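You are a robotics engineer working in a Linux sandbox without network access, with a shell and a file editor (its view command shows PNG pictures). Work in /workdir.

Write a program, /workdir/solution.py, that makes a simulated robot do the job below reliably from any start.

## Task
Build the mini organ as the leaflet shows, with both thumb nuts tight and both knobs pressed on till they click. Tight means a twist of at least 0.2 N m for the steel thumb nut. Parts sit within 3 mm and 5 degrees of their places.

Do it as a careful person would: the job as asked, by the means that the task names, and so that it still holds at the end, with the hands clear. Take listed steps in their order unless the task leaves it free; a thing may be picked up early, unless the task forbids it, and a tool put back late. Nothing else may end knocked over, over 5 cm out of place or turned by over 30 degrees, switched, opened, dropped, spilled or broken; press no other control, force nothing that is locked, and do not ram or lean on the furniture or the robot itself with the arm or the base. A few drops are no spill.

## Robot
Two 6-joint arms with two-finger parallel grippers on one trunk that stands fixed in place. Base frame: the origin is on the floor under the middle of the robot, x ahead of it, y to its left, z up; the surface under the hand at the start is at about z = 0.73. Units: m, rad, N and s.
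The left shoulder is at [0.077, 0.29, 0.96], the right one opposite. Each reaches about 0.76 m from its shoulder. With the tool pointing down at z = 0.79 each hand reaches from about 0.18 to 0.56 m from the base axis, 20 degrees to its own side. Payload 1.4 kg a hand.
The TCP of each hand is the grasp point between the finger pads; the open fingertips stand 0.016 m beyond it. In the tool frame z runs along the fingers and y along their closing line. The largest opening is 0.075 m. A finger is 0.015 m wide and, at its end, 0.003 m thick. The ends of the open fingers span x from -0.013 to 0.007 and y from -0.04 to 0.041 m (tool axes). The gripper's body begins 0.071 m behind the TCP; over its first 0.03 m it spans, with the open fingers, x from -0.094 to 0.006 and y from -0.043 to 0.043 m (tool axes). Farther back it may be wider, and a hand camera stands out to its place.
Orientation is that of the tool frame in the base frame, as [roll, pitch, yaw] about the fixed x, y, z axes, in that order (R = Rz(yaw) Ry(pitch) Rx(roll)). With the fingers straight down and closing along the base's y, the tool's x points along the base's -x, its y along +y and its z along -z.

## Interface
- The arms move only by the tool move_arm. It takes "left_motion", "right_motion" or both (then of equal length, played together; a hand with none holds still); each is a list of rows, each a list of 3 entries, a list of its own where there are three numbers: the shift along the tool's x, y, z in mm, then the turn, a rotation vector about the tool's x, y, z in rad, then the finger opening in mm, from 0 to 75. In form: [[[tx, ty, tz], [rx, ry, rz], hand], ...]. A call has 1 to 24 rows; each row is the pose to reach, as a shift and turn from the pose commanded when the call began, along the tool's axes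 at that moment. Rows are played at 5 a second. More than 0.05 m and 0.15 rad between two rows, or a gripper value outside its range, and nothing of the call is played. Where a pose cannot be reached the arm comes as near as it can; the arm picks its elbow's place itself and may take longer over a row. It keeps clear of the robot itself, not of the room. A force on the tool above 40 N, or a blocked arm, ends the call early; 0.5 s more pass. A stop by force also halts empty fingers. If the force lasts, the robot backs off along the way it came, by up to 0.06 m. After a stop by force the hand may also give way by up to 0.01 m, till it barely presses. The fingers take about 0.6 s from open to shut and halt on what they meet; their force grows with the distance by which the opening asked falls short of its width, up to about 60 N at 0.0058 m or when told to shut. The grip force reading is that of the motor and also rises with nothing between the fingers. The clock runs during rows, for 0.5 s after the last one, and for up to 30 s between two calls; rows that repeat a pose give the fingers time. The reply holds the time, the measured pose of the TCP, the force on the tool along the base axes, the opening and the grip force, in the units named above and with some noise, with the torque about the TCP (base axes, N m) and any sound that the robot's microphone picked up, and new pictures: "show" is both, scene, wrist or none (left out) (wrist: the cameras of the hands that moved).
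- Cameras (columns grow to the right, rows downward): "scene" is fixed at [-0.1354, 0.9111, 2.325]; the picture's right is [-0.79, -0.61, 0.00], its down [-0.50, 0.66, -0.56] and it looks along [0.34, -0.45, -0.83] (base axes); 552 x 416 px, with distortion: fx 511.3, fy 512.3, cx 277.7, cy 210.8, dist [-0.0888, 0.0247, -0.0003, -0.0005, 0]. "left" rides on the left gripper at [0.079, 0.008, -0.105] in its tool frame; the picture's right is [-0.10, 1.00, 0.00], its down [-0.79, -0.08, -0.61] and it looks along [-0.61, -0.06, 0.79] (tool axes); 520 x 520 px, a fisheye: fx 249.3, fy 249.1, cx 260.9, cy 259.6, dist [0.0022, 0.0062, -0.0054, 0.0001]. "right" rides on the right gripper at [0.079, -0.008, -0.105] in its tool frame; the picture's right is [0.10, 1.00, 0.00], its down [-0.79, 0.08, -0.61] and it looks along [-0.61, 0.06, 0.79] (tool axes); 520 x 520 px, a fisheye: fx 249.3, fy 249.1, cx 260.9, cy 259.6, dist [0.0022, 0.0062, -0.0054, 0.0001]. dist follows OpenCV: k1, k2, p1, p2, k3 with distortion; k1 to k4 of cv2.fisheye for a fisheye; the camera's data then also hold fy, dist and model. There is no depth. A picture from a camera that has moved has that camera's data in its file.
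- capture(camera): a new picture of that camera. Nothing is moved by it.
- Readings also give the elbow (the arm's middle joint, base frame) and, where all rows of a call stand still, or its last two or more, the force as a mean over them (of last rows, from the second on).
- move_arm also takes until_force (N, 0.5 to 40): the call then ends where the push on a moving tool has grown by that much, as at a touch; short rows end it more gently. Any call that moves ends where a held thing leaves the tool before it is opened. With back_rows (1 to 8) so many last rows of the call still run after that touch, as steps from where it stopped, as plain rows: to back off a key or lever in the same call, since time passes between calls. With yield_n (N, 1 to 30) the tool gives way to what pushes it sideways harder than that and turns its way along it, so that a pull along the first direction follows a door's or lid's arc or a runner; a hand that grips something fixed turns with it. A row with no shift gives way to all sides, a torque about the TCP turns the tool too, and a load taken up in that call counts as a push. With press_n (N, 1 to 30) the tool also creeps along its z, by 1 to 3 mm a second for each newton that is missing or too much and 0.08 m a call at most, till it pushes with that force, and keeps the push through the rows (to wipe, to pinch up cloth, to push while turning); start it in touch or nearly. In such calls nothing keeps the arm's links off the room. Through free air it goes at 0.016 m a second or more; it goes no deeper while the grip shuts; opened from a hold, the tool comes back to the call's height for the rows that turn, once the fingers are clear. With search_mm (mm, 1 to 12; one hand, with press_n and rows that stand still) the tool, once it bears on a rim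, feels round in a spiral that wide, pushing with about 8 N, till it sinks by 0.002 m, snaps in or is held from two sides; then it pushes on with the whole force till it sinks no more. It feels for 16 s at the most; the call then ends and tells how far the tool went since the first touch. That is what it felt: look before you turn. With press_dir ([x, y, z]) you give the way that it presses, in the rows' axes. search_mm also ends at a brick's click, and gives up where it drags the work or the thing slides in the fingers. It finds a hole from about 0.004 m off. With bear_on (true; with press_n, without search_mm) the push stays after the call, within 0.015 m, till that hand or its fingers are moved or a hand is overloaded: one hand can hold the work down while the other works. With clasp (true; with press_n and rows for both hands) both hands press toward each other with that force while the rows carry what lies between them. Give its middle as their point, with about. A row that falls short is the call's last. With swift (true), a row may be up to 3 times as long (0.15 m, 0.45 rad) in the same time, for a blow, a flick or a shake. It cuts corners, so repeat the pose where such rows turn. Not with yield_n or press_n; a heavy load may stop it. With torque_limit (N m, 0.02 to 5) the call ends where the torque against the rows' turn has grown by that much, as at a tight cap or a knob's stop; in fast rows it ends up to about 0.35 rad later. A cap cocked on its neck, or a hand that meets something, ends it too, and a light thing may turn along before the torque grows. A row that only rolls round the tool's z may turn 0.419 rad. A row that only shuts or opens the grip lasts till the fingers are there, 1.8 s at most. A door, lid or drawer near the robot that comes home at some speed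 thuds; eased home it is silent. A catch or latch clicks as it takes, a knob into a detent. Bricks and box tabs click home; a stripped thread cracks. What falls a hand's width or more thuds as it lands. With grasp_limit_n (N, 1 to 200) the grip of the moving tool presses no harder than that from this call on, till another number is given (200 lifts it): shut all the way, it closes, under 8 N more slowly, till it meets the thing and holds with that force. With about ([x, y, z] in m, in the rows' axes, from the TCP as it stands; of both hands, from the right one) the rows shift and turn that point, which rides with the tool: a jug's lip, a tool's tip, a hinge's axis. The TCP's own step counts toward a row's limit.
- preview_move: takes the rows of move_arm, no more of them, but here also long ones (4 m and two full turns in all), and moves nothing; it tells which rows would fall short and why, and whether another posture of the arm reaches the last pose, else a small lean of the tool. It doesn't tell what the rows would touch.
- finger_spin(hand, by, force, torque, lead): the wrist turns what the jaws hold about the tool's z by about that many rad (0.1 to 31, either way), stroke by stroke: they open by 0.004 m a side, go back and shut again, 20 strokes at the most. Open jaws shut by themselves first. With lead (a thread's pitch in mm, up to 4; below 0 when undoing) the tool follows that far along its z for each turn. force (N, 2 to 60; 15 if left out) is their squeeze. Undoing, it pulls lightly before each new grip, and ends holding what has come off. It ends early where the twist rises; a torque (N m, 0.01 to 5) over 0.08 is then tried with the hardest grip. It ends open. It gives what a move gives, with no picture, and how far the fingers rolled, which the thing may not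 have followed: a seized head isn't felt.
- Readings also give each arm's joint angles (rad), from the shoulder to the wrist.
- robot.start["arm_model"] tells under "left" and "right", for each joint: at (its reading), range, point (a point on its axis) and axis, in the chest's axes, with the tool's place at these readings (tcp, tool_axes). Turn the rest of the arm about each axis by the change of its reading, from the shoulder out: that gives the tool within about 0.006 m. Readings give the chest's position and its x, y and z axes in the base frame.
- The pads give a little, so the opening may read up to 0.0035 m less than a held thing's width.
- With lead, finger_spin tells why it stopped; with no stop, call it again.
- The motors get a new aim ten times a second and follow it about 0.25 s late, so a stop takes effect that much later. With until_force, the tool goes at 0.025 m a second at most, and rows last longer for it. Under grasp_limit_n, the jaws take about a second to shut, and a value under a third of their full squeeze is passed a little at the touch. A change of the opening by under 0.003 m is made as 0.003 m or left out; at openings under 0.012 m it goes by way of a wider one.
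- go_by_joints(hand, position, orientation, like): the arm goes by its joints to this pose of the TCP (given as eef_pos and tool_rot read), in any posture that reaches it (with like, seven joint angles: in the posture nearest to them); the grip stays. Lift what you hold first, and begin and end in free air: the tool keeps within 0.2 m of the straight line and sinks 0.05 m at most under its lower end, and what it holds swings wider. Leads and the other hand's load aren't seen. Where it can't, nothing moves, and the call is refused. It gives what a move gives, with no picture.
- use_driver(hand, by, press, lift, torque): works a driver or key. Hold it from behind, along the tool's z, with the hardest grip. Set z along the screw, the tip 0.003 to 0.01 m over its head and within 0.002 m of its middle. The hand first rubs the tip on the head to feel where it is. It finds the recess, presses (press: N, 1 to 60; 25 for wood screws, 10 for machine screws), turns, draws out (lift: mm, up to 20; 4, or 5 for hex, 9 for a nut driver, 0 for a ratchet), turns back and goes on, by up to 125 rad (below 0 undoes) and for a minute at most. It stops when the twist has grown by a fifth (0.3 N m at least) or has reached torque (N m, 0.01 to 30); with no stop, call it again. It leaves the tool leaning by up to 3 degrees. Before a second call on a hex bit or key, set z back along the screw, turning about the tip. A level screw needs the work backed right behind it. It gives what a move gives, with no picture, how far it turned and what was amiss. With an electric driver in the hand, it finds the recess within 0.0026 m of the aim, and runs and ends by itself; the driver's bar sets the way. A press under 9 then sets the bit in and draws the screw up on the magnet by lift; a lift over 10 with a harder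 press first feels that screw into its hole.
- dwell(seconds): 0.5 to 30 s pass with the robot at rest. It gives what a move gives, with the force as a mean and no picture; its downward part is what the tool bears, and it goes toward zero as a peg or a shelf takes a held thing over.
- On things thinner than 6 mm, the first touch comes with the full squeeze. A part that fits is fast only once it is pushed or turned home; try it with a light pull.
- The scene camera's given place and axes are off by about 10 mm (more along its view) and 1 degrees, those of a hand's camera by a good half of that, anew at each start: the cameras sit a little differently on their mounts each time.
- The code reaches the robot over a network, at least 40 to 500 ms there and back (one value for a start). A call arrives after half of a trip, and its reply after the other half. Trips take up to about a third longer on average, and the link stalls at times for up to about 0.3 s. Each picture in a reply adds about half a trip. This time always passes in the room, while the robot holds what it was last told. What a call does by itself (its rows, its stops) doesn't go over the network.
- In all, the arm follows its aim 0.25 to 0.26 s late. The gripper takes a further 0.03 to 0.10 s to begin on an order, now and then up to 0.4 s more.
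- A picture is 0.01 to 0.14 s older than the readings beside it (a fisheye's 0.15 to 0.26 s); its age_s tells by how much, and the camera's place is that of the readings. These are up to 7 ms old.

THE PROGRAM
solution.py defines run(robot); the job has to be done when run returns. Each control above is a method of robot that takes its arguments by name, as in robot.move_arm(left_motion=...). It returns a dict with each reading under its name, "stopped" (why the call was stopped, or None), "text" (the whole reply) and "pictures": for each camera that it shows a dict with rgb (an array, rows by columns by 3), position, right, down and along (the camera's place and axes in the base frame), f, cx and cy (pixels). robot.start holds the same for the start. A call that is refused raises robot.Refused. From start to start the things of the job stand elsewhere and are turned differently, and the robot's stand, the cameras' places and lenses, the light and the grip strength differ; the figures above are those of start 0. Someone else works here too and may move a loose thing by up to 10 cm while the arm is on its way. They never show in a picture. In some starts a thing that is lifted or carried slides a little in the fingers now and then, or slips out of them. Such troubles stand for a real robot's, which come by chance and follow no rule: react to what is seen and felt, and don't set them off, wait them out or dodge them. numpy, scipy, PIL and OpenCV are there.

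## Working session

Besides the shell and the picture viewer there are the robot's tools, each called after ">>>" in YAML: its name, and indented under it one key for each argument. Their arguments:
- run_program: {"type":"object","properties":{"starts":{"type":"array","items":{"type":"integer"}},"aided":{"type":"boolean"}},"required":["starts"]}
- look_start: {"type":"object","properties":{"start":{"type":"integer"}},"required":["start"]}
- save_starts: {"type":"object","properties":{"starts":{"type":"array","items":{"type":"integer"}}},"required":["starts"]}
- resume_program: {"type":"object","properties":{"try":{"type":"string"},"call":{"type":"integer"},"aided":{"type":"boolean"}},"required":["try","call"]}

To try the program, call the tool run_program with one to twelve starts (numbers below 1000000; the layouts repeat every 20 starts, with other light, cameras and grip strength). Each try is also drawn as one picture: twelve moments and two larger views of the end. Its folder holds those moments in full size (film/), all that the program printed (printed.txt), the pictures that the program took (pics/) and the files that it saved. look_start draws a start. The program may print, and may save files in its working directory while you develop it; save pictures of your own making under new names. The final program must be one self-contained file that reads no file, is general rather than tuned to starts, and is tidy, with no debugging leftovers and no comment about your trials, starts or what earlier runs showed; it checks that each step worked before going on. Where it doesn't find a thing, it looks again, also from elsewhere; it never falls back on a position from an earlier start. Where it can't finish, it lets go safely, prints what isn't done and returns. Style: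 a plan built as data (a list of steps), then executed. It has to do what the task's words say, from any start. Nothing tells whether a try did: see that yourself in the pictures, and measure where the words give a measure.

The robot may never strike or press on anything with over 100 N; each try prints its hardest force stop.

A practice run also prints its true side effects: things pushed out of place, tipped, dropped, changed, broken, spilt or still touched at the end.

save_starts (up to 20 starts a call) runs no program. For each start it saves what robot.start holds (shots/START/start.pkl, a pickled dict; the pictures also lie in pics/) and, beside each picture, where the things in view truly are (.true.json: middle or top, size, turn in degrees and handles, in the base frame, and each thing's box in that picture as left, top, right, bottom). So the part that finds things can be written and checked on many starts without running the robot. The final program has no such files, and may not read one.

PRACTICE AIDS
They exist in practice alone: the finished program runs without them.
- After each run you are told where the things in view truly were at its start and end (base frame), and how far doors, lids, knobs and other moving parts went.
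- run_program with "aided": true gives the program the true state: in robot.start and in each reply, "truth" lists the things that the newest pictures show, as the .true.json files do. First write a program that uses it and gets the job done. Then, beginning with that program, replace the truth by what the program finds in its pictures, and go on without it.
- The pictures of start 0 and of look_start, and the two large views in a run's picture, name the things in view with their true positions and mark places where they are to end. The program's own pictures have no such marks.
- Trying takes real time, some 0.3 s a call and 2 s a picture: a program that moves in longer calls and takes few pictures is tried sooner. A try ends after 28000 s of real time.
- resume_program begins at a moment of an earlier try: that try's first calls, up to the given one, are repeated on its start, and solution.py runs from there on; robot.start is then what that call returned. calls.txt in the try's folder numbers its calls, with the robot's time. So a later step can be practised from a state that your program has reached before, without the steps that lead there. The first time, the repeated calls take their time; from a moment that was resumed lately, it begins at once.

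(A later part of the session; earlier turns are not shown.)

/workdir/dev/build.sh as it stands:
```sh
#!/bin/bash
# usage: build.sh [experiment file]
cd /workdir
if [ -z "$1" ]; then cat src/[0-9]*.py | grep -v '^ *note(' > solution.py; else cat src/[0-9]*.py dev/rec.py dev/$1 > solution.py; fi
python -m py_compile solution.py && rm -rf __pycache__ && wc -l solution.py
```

```bash
cd /workdir/dev; ./build.sh x2.py; python -m pyflakes ../solution.py 2>&1 | head; grep -n 'steer\|close_in' ../solution.py
```

```text
1888 solution.py
python3.13: No module named pyflakes
```

>>> run_program:
  starts: [0,1,2,3,4,8,11,12,14,18,19]

```text
start 0: the program ran to its end; ended at 289 s after 92 calls; force stops 0; side effects: none; picture: runs/011_start0/film.png
truly, at the start (base frame, m): mini organ case middle [0.494, 0.024, 0.769], turned -89.0 degrees; loose white key middle [0.542, 0.262, 0.746], turned -90.0 degrees; loose white key middle [0.366, 0.26, 0.746], turned -89.0 degrees; loose white key middle [0.581, 0.465, 0.746], turned -78.0 degrees; loose white key middle [0.366, 0.203, 0.746], turned -88.0 degrees; loose white key middle [0.541, 0.317, 0.746], turned -88.0 degrees; loose white key middle [0.556, 0.225, 0.746], turned 91.0 degrees; loose white key middle [0.338, 0.302, 0.746], turned -94.0 degrees; loose white key middle [0.541, 0.393, 0.746], turned 92.0 degrees; loose black key middle [0.35, -0.122, 0.751], turned -139.0 degrees; loose black key middle [0.348, -0.2, 0.751], turned -88.0 degrees; loose black key middle [0.342, -0.336, 0.751], turned -92.0 degrees; loose black key middle [0.349, -0.296, 0.751], turned -87.0 degrees; loose black key middle [0.444, -0.41, 0.751], turned -89.0 degrees; contact strip middle [0.357, 0.026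, 0.742], turned -77.0 degrees; encoder circuit board middle [0.465, -0.221, 0.763], turned -89.0 degrees
truly, at the end (base frame, m): mini organ case middle [0.368, 0.012, 0.769], turned -90.0 degrees; loose white key middle [0.542, 0.262, 0.746], turned -90.0 degrees; loose white key middle [0.366, 0.26, 0.746], turned -89.0 degrees; loose white key middle [0.581, 0.465, 0.746], turned -78.0 degrees; loose white key middle [0.366, 0.203, 0.746], turned -88.0 degrees; loose white key middle [0.541, 0.317, 0.746], turned -88.0 degrees; loose white key middle [0.556, 0.225, 0.746], turned 91.0 degrees; loose white key middle [0.337, 0.302, 0.746], turned -94.0 degrees; loose white key middle [0.54, 0.393, 0.746], turned 92.0 degrees; loose black key middle [0.36, -0.248, 0.751], turned -90.0 degrees; loose black key middle [0.348, -0.2, 0.751], turned -88.0 degrees; loose black key middle [0.342, -0.336, 0.751], turned -92.0 degrees; loose black key middle [0.349, -0.296, 0.751], turned -87.0 degrees; loose black key middle [0.444, -0.41, 0.751], turned -89.0 degrees; contact strip middle [0.387, 0.351, 0.742], turned 1.0 degrees; encoder circuit board middle [0.441, 0.012, 0.777], turned -90.0 degrees
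calls 92 t 288.6 cpu 50

start 1: the program ran to its end; ended at 401 s after 72 calls; force stops 0; side effects: none; picture: runs/011_start1/film.png
truly, at the start (base frame, m): mini organ case middle [0.393, 0.077, 0.769], turned -90.0 degrees; loose white key middle [0.443, 0.314, 0.746], turned -91.0 degrees; loose white key middle [0.267, 0.314, 0.746], turned -90.0 degrees; loose white key middle [0.515, 0.482, 0.746], turned -72.0 degrees; loose white key middle [0.206, 0.182, 0.746], turned 180.0 degrees; loose white key middle [0.542, 0.367, 0.745], turned 96.0 degrees; loose white key middle [0.443, 0.258, 0.746], turned -89.0 degrees; loose white key middle [0.267, 0.371, 0.746], turned -92.0 degrees; loose white key middle [0.399, 0.421, 0.746], turned 165.0 degrees; loose black key middle [0.27, -0.086, 0.751], turned -93.0 degrees; loose black key middle [0.243, -0.145, 0.751], turned -89.0 degrees; loose black key middle [0.243, -0.194, 0.751], turned -91.0 degrees; loose black key middle [0.28, -0.239, 0.751], turned 106.0 degrees; loose black key middle [0.217, -0.335, 0.751], turned -48.0 degrees; contact strip middle [0.238, 0.077, 0.742], turned -90.0 degrees; encoder circuit board middle [0.36, -0.168, 0.763], turned -90.0 degrees
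truly, at the end (base frame, m): mini organ case middle [0.376, 0.068, 0.769], turned -92.0 degrees; loose white key middle [0.443, 0.314, 0.746], turned -91.0 degrees; loose white key middle [0.267, 0.314, 0.746], turned -90.0 degrees; loose white key middle [0.515, 0.482, 0.746], turned -72.0 degrees; loose white key middle [0.206, 0.182, 0.746], turned 180.0 degrees; loose white key middle [0.542, 0.366, 0.745], turned 96.0 degrees; loose white key middle [0.443, 0.258, 0.746], turned -89.0 degrees; loose white key middle [0.267, 0.371, 0.746], turned -92.0 degrees; loose white key middle [0.399, 0.421, 0.746], turned 165.0 degrees; loose black key middle [0.271, -0.086, 0.751], turned -93.0 degrees; loose black key middle [0.243, -0.145, 0.751], turned -89.0 degrees; loose black key middle [0.243, -0.194, 0.751], turned -91.0 degrees; loose black key middle [0.28, -0.239, 0.751], turned 106.0 degrees; loose black key middle [0.217, -0.335, 0.751], turned -48.0 degrees; contact strip middle [0.238, 0.077, 0.742], turned -90.0 degrees; encoder circuit board middle [0.448, 0.066, 0.777], turned -92.0 degrees
calls 72 t 400.9 cpu 30

start 2: the program ran to its end; ended at 458 s after 124 calls; force stops 0; side effects: none; picture: runs/011_start2/film.png
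truly, at the start (base frame, m): mini organ case middle [0.535, 0.023, 0.769], turned -90.0 degrees; loose white key middle [0.585, 0.26, 0.746], turned -91.0 degrees; loose white key middle [0.409, 0.26, 0.746], turned -90.0 degrees; loose white key middle [0.585, 0.428, 0.746], turned -92.0 degrees; loose white key middle [0.409, 0.203, 0.746], turned -88.0 degrees; loose white key middle [0.585, 0.315, 0.746], turned -88.0 degrees; loose white key middle [0.585, 0.204, 0.746], turned -89.0 degrees; loose white key middle [0.416, 0.315, 0.746], turned 76.0 degrees; loose white key middle [0.585, 0.372, 0.746], turned -90.0 degrees; loose black key middle [0.386, -0.152, 0.751], turned -92.0 degrees; loose black key middle [0.386, -0.2, 0.751], turned -89.0 degrees; loose black key middle [0.4, -0.247, 0.751], turned -105.0 degrees; loose black key middle [0.408, -0.328, 0.751], turned -112.0 degrees; loose black key middle [0.364, -0.397, 0.751], turned -83.0 degrees; contact strip middle [0.383, 0.008, 0.742], turned -64.0 degrees; encoder circuit board middle [0.503, -0.222, 0.763], turned -90.0 degrees
truly, at the end (base frame, m): mini organ case middle [0.412, -0.006, 0.769], turned -90.0 degrees; loose white key middle [0.585, 0.26, 0.746], turned -91.0 degrees; loose white key middle [0.409, 0.26, 0.746], turned -90.0 degrees; loose white key middle [0.585, 0.428, 0.746], turned -92.0 degrees; loose white key middle [0.409, 0.203, 0.746], turned -88.0 degrees; loose white key middle [0.585, 0.315, 0.746], turned -88.0 degrees; loose white key middle [0.585, 0.204, 0.746], turned -89.0 degrees; loose white key middle [0.416, 0.315, 0.746], turned 76.0 degrees; loose white key middle [0.585, 0.372, 0.746], turned -90.0 degrees; loose black key middle [0.386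, -0.152, 0.751], turned -92.0 degrees; loose black key middle [0.386, -0.2, 0.751], turned -89.0 degrees; loose black key middle [0.4, -0.247, 0.751], turned -105.0 degrees; loose black key middle [0.408, -0.328, 0.751], turned -112.0 degrees; loose black key middle [0.364, -0.397, 0.751], turned -83.0 degrees; contact strip middle [0.476, -0.33, 0.742], turned 150.0 degrees; encoder circuit board middle [0.503, -0.222, 0.763], turned -90.0 degrees
calls 124 t 457.0 cpu 66

start 3: the program ran to its end; ended at 394 s after 141 calls; force stops 0; side effects: none; picture: runs/011_start3/film.png
truly, at the start (base frame, m): mini organ case middle [0.535, -0.027, 0.769], turned -90.0 degrees; loose white key middle [0.585, 0.21, 0.746], turned -91.0 degrees; loose white key middle [0.409, 0.21, 0.746], turned -90.0 degrees; loose white key middle [0.626, 0.382, 0.746], turned 95.0 degrees; loose white key middle [0.409, 0.153, 0.746], turned -88.0 degrees; loose white key middle [0.668, 0.272, 0.746], turned -90.0 degrees; loose white key middle [0.585, 0.154, 0.746], turned -89.0 degrees; loose white key middle [0.403, 0.271, 0.746], turned -82.0 degrees; loose white key middle [0.688, 0.313, 0.745], turned 91.0 degrees; loose black key middle [0.363, -0.197, 0.751], turned -112.0 degrees; loose black key middle [0.551, -0.414, 0.751], turned -11.0 degrees; loose black key middle [0.386, -0.298, 0.751], turned -91.0 degrees; loose black key middle [0.36, -0.38, 0.751], turned -6.0 degrees; loose black key middle [0.438, -0.431, 0.751], turned -10.0 degrees; contact strip middle [0.38, -0.027, 0.742], turned -90.0 degrees; encoder circuit board middle [0.495, -0.261, 0.763], turned -96.0 degrees
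truly, at the end (base frame, m): mini organ case middle [0.411, -0.033, 0.769], turned -89.0 degrees; loose white key middle [0.396, -0.022, 0.763], turned -89.0 degrees; loose white key middle [0.409, 0.21, 0.746], turned -90.0 degrees; loose white key middle [0.626, 0.382, 0.746], turned 95.0 degrees; loose white key middle [0.396, 0.048, 0.763], turned -89.0 degrees; loose white key middle [0.668, 0.272, 0.746], turned -90.0 degrees; loose white key middle [0.585, 0.154, 0.746], turned -89.0 degrees; loose white key middle [0.396, 0.002, 0.763], turned -89.0 degrees; loose white key middle [0.688, 0.312, 0.745], turned 91.0 degrees; loose black key middle [0.362, -0.197, 0.751], turned -112.0 degrees; loose black key middle [0.551, -0.414, 0.751], turned -11.0 degrees; loose black key middle [0.386, -0.298, 0.751], turned -91.0 degrees; loose black key middle [0.36, -0.38, 0.751], turned -6.0 degrees; loose black key middle [0.438, -0.431, 0.751], turned -10.0 degrees; contact strip middle [0.485, 0.327, 0.742], turned -30.0 degrees; encoder circuit board middle [0.495, -0.261, 0.763], turned -96.0 degrees
calls 141 t 393.9 cpu 57

start 4: the program ran to its end; ended at 269 s after 89 calls; force stops 0; side effects: none; picture: runs/011_start4/film.png
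truly, at the start (base frame, m): mini organ case middle [0.438, -0.031, 0.769], turned -90.0 degrees; loose white key middle [0.489, 0.206, 0.746], turned -91.0 degrees; loose white key middle [0.313, 0.206, 0.746], turned -90.0 degrees; loose white key middle [0.514, 0.355, 0.746], turned -92.0 degrees; loose white key middle [0.313, 0.15, 0.746], turned -89.0 degrees; loose white key middle [0.489, 0.261, 0.746], turned -89.0 degrees; loose white key middle [0.489, 0.15, 0.746], turned -89.0 degrees; loose white key middle [0.313, 0.263, 0.746], turned -92.0 degrees; loose white key middle [0.489, 0.318, 0.746], turned -90.0 degrees; loose black key middle [0.258, -0.171, 0.751], turned -58.0 degrees; loose black key middle [0.288, -0.253, 0.751], turned 80.0 degrees; loose black key middle [0.289, -0.302, 0.751], turned -91.0 degrees; loose black key middle [0.289, -0.349, 0.751], turned -88.0 degrees; loose black key middle [0.3, -0.429, 0.751], turned 135.0 degrees; contact strip middle [0.29, -0.005, 0.742], turned -92.0 degrees; encoder circuit board middle [0.406, -0.276, 0.763], turned -90.0 degrees
truly, at the end (base frame, m): mini organ case middle [0.361, -0.012, 0.769], turned -90.0 degrees; loose white key middle [0.489, 0.206, 0.746], turned -91.0 degrees; loose white key middle [0.313, 0.206, 0.746], turned -90.0 degrees; loose white key middle [0.514, 0.355, 0.746], turned -92.0 degrees; loose white key middle [0.313, 0.15, 0.746], turned -89.0 degrees; loose white key middle [0.489, 0.261, 0.746], turned -89.0 degrees; loose white key middle [0.489, 0.15, 0.746], turned -89.0 degrees; loose white key middle [0.313, 0.263, 0.746], turned -92.0 degrees; loose white key middle [0.489, 0.318, 0.746], turned -90.0 degrees; loose black key middle [0.31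, -0.202, 0.751], turned -105.0 degrees; loose black key middle [0.288, -0.253, 0.751], turned 80.0 degrees; loose black key middle [0.289, -0.302, 0.751], turned -91.0 degrees; loose black key middle [0.289, -0.349, 0.751], turned -88.0 degrees; loose black key middle [0.3, -0.429, 0.751], turned 135.0 degrees; contact strip middle [0.456, -0.284, 0.742], turned -90.0 degrees; encoder circuit board middle [0.433, -0.013, 0.777], turned -90.0 degrees
calls 89 t 268.9 cpu 38

start 8: the program ran to its end; ended at 478 s after 78 calls; force stops 0; side effects: none; picture: runs/011_start8/film.png
truly, at the start (base frame, m): mini organ case middle [0.385, 0.073, 0.769], turned -90.0 degrees; loose white key middle [0.435, 0.31, 0.746], turned -91.0 degrees; loose white key middle [0.259, 0.31, 0.746], turned -90.0 degrees; loose white key middle [0.433, 0.485, 0.746], turned 66.0 degrees; loose white key middle [0.238, 0.237, 0.746], turned -98.0 degrees; loose white key middle [0.433, 0.366, 0.746], turned 83.0 degrees; loose white key middle [0.435, 0.254, 0.746], turned -89.0 degrees; loose white key middle [0.259, 0.366, 0.746], turned -92.0 degrees; loose white key middle [0.435, 0.422, 0.746], turned -90.0 degrees; loose black key middle [0.187, 0.114, 0.751], turned 21.0 degrees; loose black key middle [0.264, -0.137, 0.751], turned -130.0 degrees; loose black key middle [0.212, -0.297, 0.751], turned 91.0 degrees; loose black key middle [0.236, -0.246, 0.751], turned -88.0 degrees; loose black key middle [0.351, -0.296, 0.751], turned -100.0 degrees; contact strip middle [0.23, 0.073, 0.742], turned -90.0 degrees; encoder circuit board middle [0.345, -0.194, 0.763], turned 103.0 degrees
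truly, at the end (base frame, m): mini organ case middle [0.385, 0.072, 0.769], turned -90.0 degrees; loose white key middle [0.435, 0.31, 0.746], turned -91.0 degrees; loose white key middle [0.259, 0.31, 0.746], turned -90.0 degrees; loose white key middle [0.433, 0.485, 0.746], turned 66.0 degrees; loose white key middle [0.238, 0.237, 0.746], turned -98.0 degrees; loose white key middle [0.433, 0.366, 0.746], turned 83.0 degrees; loose white key middle [0.435, 0.254, 0.746], turned -89.0 degrees; loose white key middle [0.259, 0.366, 0.746], turned -92.0 degrees; loose white key middle [0.435, 0.422, 0.746], turned -90.0 degrees; loose black key middle [0.187, 0.114, 0.751], turned 21.0 degrees; loose black key middle [0.264, -0.137, 0.751], turned -130.0 degrees; loose black key middle [0.212, -0.297, 0.751], turned 92.0 degrees; loose black key middle [0.236, -0.246, 0.751], turned -88.0 degrees; loose black key middle [0.351, -0.296, 0.751], turned -100.0 degrees; contact strip middle [0.23, 0.073, 0.742], turned -90.0 degrees; encoder circuit board middle [0.345, -0.194, 0.763], turned 103.0 degrees
calls 78 t 478.0 cpu 54

start 11: the program ran to its end; ended at 252 s after 87 calls; force stops 0; side effects: none; picture: runs/011_start11/film.png
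truly, at the start (base frame, m): mini organ case middle [0.385, 0.123, 0.769], turned -90.0 degrees; loose white key middle [0.435, 0.36, 0.746], turned -91.0 degrees; loose white key middle [0.259, 0.36, 0.746], turned -90.0 degrees; loose white key middle [0.435, 0.528, 0.746], turned -92.0 degrees; loose white key middle [0.259, 0.304, 0.746], turned -88.0 degrees; loose white key middle [0.435, 0.415, 0.746], turned -88.0 degrees; loose white key middle [0.435, 0.304, 0.746], turned -89.0 degrees; loose white key middle [0.259, 0.416, 0.746], turned -92.0 degrees; loose white key middle [0.435, 0.472, 0.746], turned -90.0 degrees; loose black key middle [0.222, 0.051, 0.751], turned 80.0 degrees; loose black key middle [0.236, -0.1, 0.751], turned -89.0 degrees; loose black key middle [0.236, -0.148, 0.751], turned -91.0 degrees; loose black key middle [0.227, -0.29, 0.751], turned -46.0 degrees; loose black key middle [0.32, -0.302, 0.751], turned -118.0 degrees; contact strip middle [0.219, 0.19, 0.742], turned -115.0 degrees; encoder circuit board middle [0.353, -0.122, 0.763], turned -90.0 degrees
truly, at the end (base frame, m): mini organ case middle [0.385, 0.15, 0.769], turned -91.0 degrees; loose white key middle [0.372, 0.233, 0.764], turned -91.0 degrees; loose white key middle [0.259, 0.36, 0.746], turned -90.0 degrees; loose white key middle [0.435, 0.528, 0.746], turned -92.0 degrees; loose white key middle [0.371, 0.162, 0.764], turned -90.0 degrees; loose white key middle [0.371, 0.139, 0.764], turned -91.0 degrees; loose white key middle [0.372, 0.209, 0.764], turned -91.0 degrees; loose white key middle [0.259, 0.416, 0.746], turned -92.0 degrees; loose white key middle [0.435, 0.472, 0.746], turned -90.0 degrees; loose black key middle [0.222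, 0.051, 0.751], turned 80.0 degrees; loose black key middle [0.236, -0.1, 0.751], turned -89.0 degrees; loose black key middle [0.236, -0.148, 0.751], turned -91.0 degrees; loose black key middle [0.227, -0.29, 0.751], turned -46.0 degrees; loose black key middle [0.32, -0.302, 0.751], turned -118.0 degrees; contact strip middle [0.355, 0.153, 0.752], turned 89.0 degrees; encoder circuit board middle [0.353, -0.122, 0.763], turned -90.0 degrees
calls 87 t 251.7 cpu 33

start 12: the program ran to its end; ended at 396 s after 63 calls; force stops 0; side effects: none; picture: runs/011_start12/film.png
truly, at the start (base frame, m): mini organ case middle [0.385, 0.023, 0.769], turned -90.0 degrees; loose white key middle [0.435, 0.26, 0.746], turned -91.0 degrees; loose white key middle [0.259, 0.26, 0.746], turned -90.0 degrees; loose white key middle [0.436, 0.442, 0.746], turned 94.0 degrees; loose white key middle [0.24, 0.209, 0.746], turned 102.0 degrees; loose white key middle [0.435, 0.315, 0.746], turned -88.0 degrees; loose white key middle [0.435, 0.204, 0.746], turned -89.0 degrees; loose white key middle [0.234, 0.325, 0.746], turned 74.0 degrees; loose white key middle [0.487, 0.364, 0.746], turned 90.0 degrees; loose black key middle [0.236, -0.152, 0.751], turned -92.0 degrees; loose black key middle [0.219, -0.292, 0.751], turned -73.0 degrees; loose black key middle [0.236, -0.248, 0.751], turned -91.0 degrees; loose black key middle [0.229, -0.39, 0.751], turned 91.0 degrees; loose black key middle [0.403, -0.215, 0.751], turned 7.0 degrees; contact strip middle [0.23, 0.023, 0.742], turned -90.0 degrees; encoder circuit board middle [0.342, -0.293, 0.763], turned 92.0 degrees
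truly, at the end (base frame, m): mini organ case middle [0.386, 0.022, 0.769], turned -91.0 degrees; loose white key middle [0.435, 0.26, 0.746], turned -91.0 degrees; loose white key middle [0.259, 0.26, 0.746], turned -90.0 degrees; loose white key middle [0.436, 0.442, 0.746], turned 94.0 degrees; loose white key middle [0.24, 0.209, 0.746], turned 102.0 degrees; loose white key middle [0.435, 0.315, 0.746], turned -88.0 degrees; loose white key middle [0.435, 0.204, 0.746], turned -89.0 degrees; loose white key middle [0.234, 0.325, 0.746], turned 74.0 degrees; loose white key middle [0.487, 0.364, 0.746], turned 90.0 degrees; loose black key middle [0.236, -0.152, 0.751], turned -92.0 degrees; loose black key middle [0.219, -0.292, 0.751], turned -73.0 degrees; loose black key middle [0.236, -0.248, 0.751], turned -91.0 degrees; loose black key middle [0.229, -0.39, 0.751], turned 91.0 degrees; loose black key middle [0.403, -0.215, 0.751], turned 7.0 degrees; contact strip middle [0.23, 0.023, 0.742], turned -90.0 degrees; encoder circuit board middle [0.458, 0.021, 0.777], turned 90.0 degrees
calls 63 t 396.2 cpu 29

start 14: the program ran to its end; ended at 215 s after 65 calls; force stops 0; side effects: none; picture: runs/011_start14/film.png
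truly, at the start (base frame, m): mini organ case middle [0.385, -0.027, 0.769], turned -90.0 degrees; loose white key middle [0.435, 0.21, 0.746], turned -91.0 degrees; loose white key middle [0.259, 0.21, 0.746], turned -90.0 degrees; loose white key middle [0.462, 0.421, 0.742], turned -87.0 degrees; loose white key middle [0.259, 0.154, 0.746], turned -88.0 degrees; loose white key middle [0.435, 0.265, 0.746], turned -88.0 degrees; loose white key middle [0.435, 0.154, 0.746], turned -89.0 degrees; loose white key middle [0.281, 0.289, 0.746], turned -64.0 degrees; loose white key middle [0.498, 0.335, 0.746], turned 89.0 degrees; loose black key middle [0.236, -0.202, 0.751], turned -92.0 degrees; loose black key middle [0.236, -0.25, 0.751], turned -89.0 degrees; loose black key middle [0.236, -0.298, 0.751], turned -91.0 degrees; loose black key middle [0.31, -0.428, 0.751], turned -11.0 degrees; loose black key middle [0.215, -0.425, 0.751], turned 38.0 degrees; contact strip middle [0.231, -0.089, 0.742], turned -110.0 degrees; encoder circuit board middle [0.353, -0.272, 0.763], turned -90.0 degrees
truly, at the end (base frame, m): mini organ case middle [0.385, -0.027, 0.769], turned -90.0 degrees; loose white key middle [0.435, 0.21, 0.746], turned -91.0 degrees; loose white key middle [0.259, 0.21, 0.746], turned -90.0 degrees; loose white key middle [0.462, 0.421, 0.742], turned -87.0 degrees; loose white key middle [0.259, 0.153, 0.746], turned -88.0 degrees; loose white key middle [0.435, 0.265, 0.746], turned -88.0 degrees; loose white key middle [0.435, 0.154, 0.746], turned -89.0 degrees; loose white key middle [0.281, 0.289, 0.746], turned -64.0 degrees; loose white key middle [0.498, 0.335, 0.746], turned 89.0 degrees; loose black key middle [0.236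, -0.202, 0.751], turned -92.0 degrees; loose black key middle [0.236, -0.25, 0.751], turned -89.0 degrees; loose black key middle [0.236, -0.298, 0.751], turned -91.0 degrees; loose black key middle [0.31, -0.428, 0.751], turned -11.0 degrees; loose black key middle [0.215, -0.425, 0.751], turned 38.0 degrees; contact strip middle [0.231, -0.089, 0.742], turned -110.0 degrees; encoder circuit board middle [0.457, -0.027, 0.777], turned -90.0 degrees
calls 65 t 214.8 cpu 34

start 18: the program ran to its end; ended at 437 s after 176 calls; force stops 0; side effects: none; picture: runs/011_start18/film.png
truly, at the start (base frame, m): mini organ case middle [0.535, 0.073, 0.769], turned -90.0 degrees; loose white key middle [0.585, 0.31, 0.746], turned -91.0 degrees; loose white key middle [0.427, 0.538, 0.74], turned 4.0 degrees; loose white key middle [0.585, 0.478, 0.746], turned -92.0 degrees; loose white key middle [0.409, 0.254, 0.746], turned -88.0 degrees; loose white key middle [0.585, 0.366, 0.746], turned -88.0 degrees; loose white key middle [0.585, 0.254, 0.746], turned -89.0 degrees; loose white key middle [0.384, 0.358, 0.746], turned 93.0 degrees; loose white key middle [0.585, 0.422, 0.746], turned -90.0 degrees; loose black key middle [0.371, -0.08, 0.751], turned -130.0 degrees; loose black key middle [0.386, -0.15, 0.751], turned -89.0 degrees; loose black key middle [0.385, -0.207, 0.751], turned 56.0 degrees; loose black key middle [0.404, -0.346, 0.751], turned -113.0 degrees; loose black key middle [0.386, -0.294, 0.751], turned -90.0 degrees; contact strip middle [0.38, 0.073, 0.742], turned -90.0 degrees; encoder circuit board middle [0.503, -0.172, 0.763], turned -90.0 degrees
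truly, at the end (base frame, m): mini organ case middle [0.412, 0.043, 0.769], turned -91.0 degrees; loose white key middle [0.585, 0.31, 0.746], turned -91.0 degrees; loose white key middle [0.427, 0.538, 0.74], turned 4.0 degrees; loose white key middle [0.398, 0.078, 0.763], turned -91.0 degrees; loose white key middle [0.409, 0.254, 0.746], turned -88.0 degrees; loose white key middle [0.585, 0.366, 0.746], turned -88.0 degrees; loose white key middle [0.585, 0.254, 0.746], turned -89.0 degrees; loose white key middle [0.375, 0.393, 0.746], turned 114.0 degrees; loose white key middle [0.397, -0.038, 0.763], turned -90.0 degrees; loose black key middle [0.546, -0.203, 0.751], turned 1.0 degrees; loose black key middle [0.386, -0.15, 0.751], turned -89.0 degrees; loose black key middle [0.385, -0.207, 0.751], turned 56.0 degrees; loose black key middle [0.403, -0.346, 0.751], turned -113.0 degrees; loose black key middle [0.386, -0.294, 0.751], turned -90.0 degrees; contact strip middle [0.465, -0.202, 0.742], turned -90.0 degrees; encoder circuit board middle [0.503, -0.172, 0.763], turned -90.0 degrees
calls 176 t 437.3 cpu 51

start 19: the program ran to its end; ended at 392 s after 126 calls; force stops 0; side effects: none; picture: runs/011_start19/film.png
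truly, at the start (base frame, m): mini organ case middle [0.487, 0.026, 0.769], turned -91.0 degrees; loose white key middle [0.54, 0.262, 0.746], turned -92.0 degrees; loose white key middle [0.364, 0.265, 0.746], turned -91.0 degrees; loose white key middle [0.62, 0.43, 0.746], turned 97.0 degrees; loose white key middle [0.363, 0.208, 0.746], turned -89.0 degrees; loose white key middle [0.541, 0.317, 0.746], turned -89.0 degrees; loose white key middle [0.539, 0.206, 0.746], turned -90.0 degrees; loose white key middle [0.363, 0.331, 0.746], turned 93.0 degrees; loose white key middle [0.676, 0.324, 0.738], turned -28.0 degrees; loose black key middle [0.273, 0.015, 0.751], turned 171.0 degrees; loose black key middle [0.379, -0.28, 0.751], turned -82.0 degrees; loose black key middle [0.305, -0.195, 0.751], turned 116.0 degrees; loose black key middle [0.426, -0.406, 0.751], turned -87.0 degrees; loose black key middle [0.347, -0.366, 0.751], turned 162.0 degrees; contact strip middle [0.332, 0.028, 0.742], turned -91.0 degrees; encoder circuit board middle [0.451, -0.219, 0.763], turned -91.0 degrees
truly, at the end (base frame, m): mini organ case middle [0.382, 0.014, 0.769], turned -90.0 degrees; loose white key middle [0.54, 0.262, 0.746], turned -92.0 degrees; loose white key middle [0.364, 0.265, 0.746], turned -91.0 degrees; loose white key middle [0.62, 0.43, 0.746], turned 97.0 degrees; loose white key middle [0.363, 0.208, 0.746], turned -89.0 degrees; loose white key middle [0.541, 0.317, 0.746], turned -89.0 degrees; loose white key middle [0.539, 0.206, 0.746], turned -90.0 degrees; loose white key middle [0.363, 0.331, 0.746], turned 93.0 degrees; loose white key middle [0.368, -0.067, 0.763], turned -90.0 degrees; loose black key middle [0.391,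 0.084, 0.768], turned -90.0 degrees; loose black key middle [0.391, 0.061, 0.768], turned -91.0 degrees; loose black key middle [0.305, -0.195, 0.751], turned 116.0 degrees; loose black key middle [0.426, -0.406, 0.751], turned -87.0 degrees; loose black key middle [0.347, -0.366, 0.751], turned 162.0 degrees; contact strip middle [0.49, -0.238, 0.742], turned 89.0 degrees; encoder circuit board middle [0.451, -0.219, 0.763], turned -91.0 degrees
calls 126 t 392.3 cpu 62
```

```bash
cd /workdir; ls; ls runs | tail -30; cat dev/x2.py; cat dev/n.sh; wc -l src/*
```

```text
dev
pics
runs
shots
solution.py
src
start0
008_start1
008_start10
008_start11
008_start12
008_start14
008_start15
008_start18
008_start19
008_start2
008_start3
008_start8
009_start0
009_start1
009_start11
009_start14
010_start20
010_start21
010_start22
010_start23
011_start0
011_start1
011_start11
011_start12
011_start14
011_start18
011_start19
011_start2
011_start3
011_start4
011_start8
KEYS=[(k,shift(-14.1,WHITE_PLACES[n],20)) for k,ns in (('C/F key',(0,3)),('D/G/A key',(1,4,5)),('E/B key',(2,6)),('high C key',(7,))) for n in ns]+[('black key',shift(9.3,y,20)) for y in BLACK_PLACES]
def state(w,move,tag):
    a=move.arm;note(tag,'tool over seat',offset(w.over_seat(move,0)@move.grasp.tool,a.pose)/spread(1,1),'F',a.reply[a.name+'_contact_force'],'M',a.reply[a.name+'_wrist_torque'],'gap %.1f'%a.gap)
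def nut(w,kind,seat):
    move=w.fetch(kind,seat);a=move.arm;t=move.thing;w.line_up(move)
    for h in (8,5): w.carry(move,a.go,w.over_seat(move,h),touching=True);state(w,move,'down')
    snap(w,move)
    t.pass_to(w.scene.case,inverse(w.scene.case.pose)@t.pose,spread(1,1))
    for by in (6.3,31,31):
        a.spin(by=by,force=20,torque=0.3,lead=1.);note('SPIN',a.reply['text'].split('t: ')[0][:400]);state(w,move,'spun')
        stop=a.reply['stopped'];w.belief.loosen(t,spread(2,1));k=w.look(a,also=[t]);note('nut',t in k.found,w.misfit(move))
        if stop and by>7: break
    w.let_go(move)
def knob(w,kind,seat):
    move=w.fetch(kind,seat);a=move.arm;t=move.thing;w.line_up(move)
    for h in (5,0): w.carry(move,a.go,w.over_seat(move,h),touching=True);state(w,move,'down')
    snap(w,move)
    for f in (8,16,26): w.carry(move,a.go,w.over_seat(move,0),push=(0,0,-f));state(w,move,'push')
    w.carry(move,a.go,w.over_seat(move,0),touching=True)
    w.let_go(move)
def experiment(r):
    w = Builder(r); w.survey(); snap(w);w.bring_near();snap(w)
    B=('board',shift(72,0,16.2));S=('strip',shift(-29,0,12));C=('cover',shift(61.2,0,42.8));N=[('nut',shift(61.2,s*106,54.8)) for s in(1,-1)];K=[('knob',shift(72,s*35,56)) for s in (1,-1)]
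    steps={1:[B,C]+N[:1],14:[B,C]+K[1:],12:[B,C]+N[:1],0:[B,C]+K[:1],8:[C]+N[:1],4:[B]+K,11:[S]+KEYS[:4],2:[C],3:KEYS[:2]+KEYS[5:8],19:KEYS[7:8]+KEYS[8:10],18:KEYS[5:8]}[START%20]
    for k,s in steps:
        for _ in range(2):
            if r.t>520: return
            try: {'nut':nut,'knob':knob}.get(k,Builder.insert)(w,k,s);break
            except Stuck as e: note('STUCK',e)
        snap(w)
#!/bin/bash
# usage: n.sh run from to
awk -v a=${2:-0} -v b=${3:-99999} '($1+0>=a && $1+0<=b) || $1+0==0' /workdir/runs/$1/notes.txt | sed 's/  */ /g; s/\[ /[/g; s/ \]/]/g; s/| .*_eef_pos.*//; s/-0\. /0 /g; s/\. / /g; s/True/T/g; s/False/F/g; s/\(\.[0-9]\)[0-9]\{4,\}/\1/g' | cut -c1-${W:-190}
   15 src/00_head.py
  200 src/10_geometry.py
  112 src/20_things.py
  265 src/30_view.py
  206 src/40_belief.py
  312 src/50_scene.py
  162 src/60_motion.py
  231 src/70_grasps.py
   68 src/80_worker.py
  111 src/85_handling.py
  119 src/88_building.py
 1801 total
```

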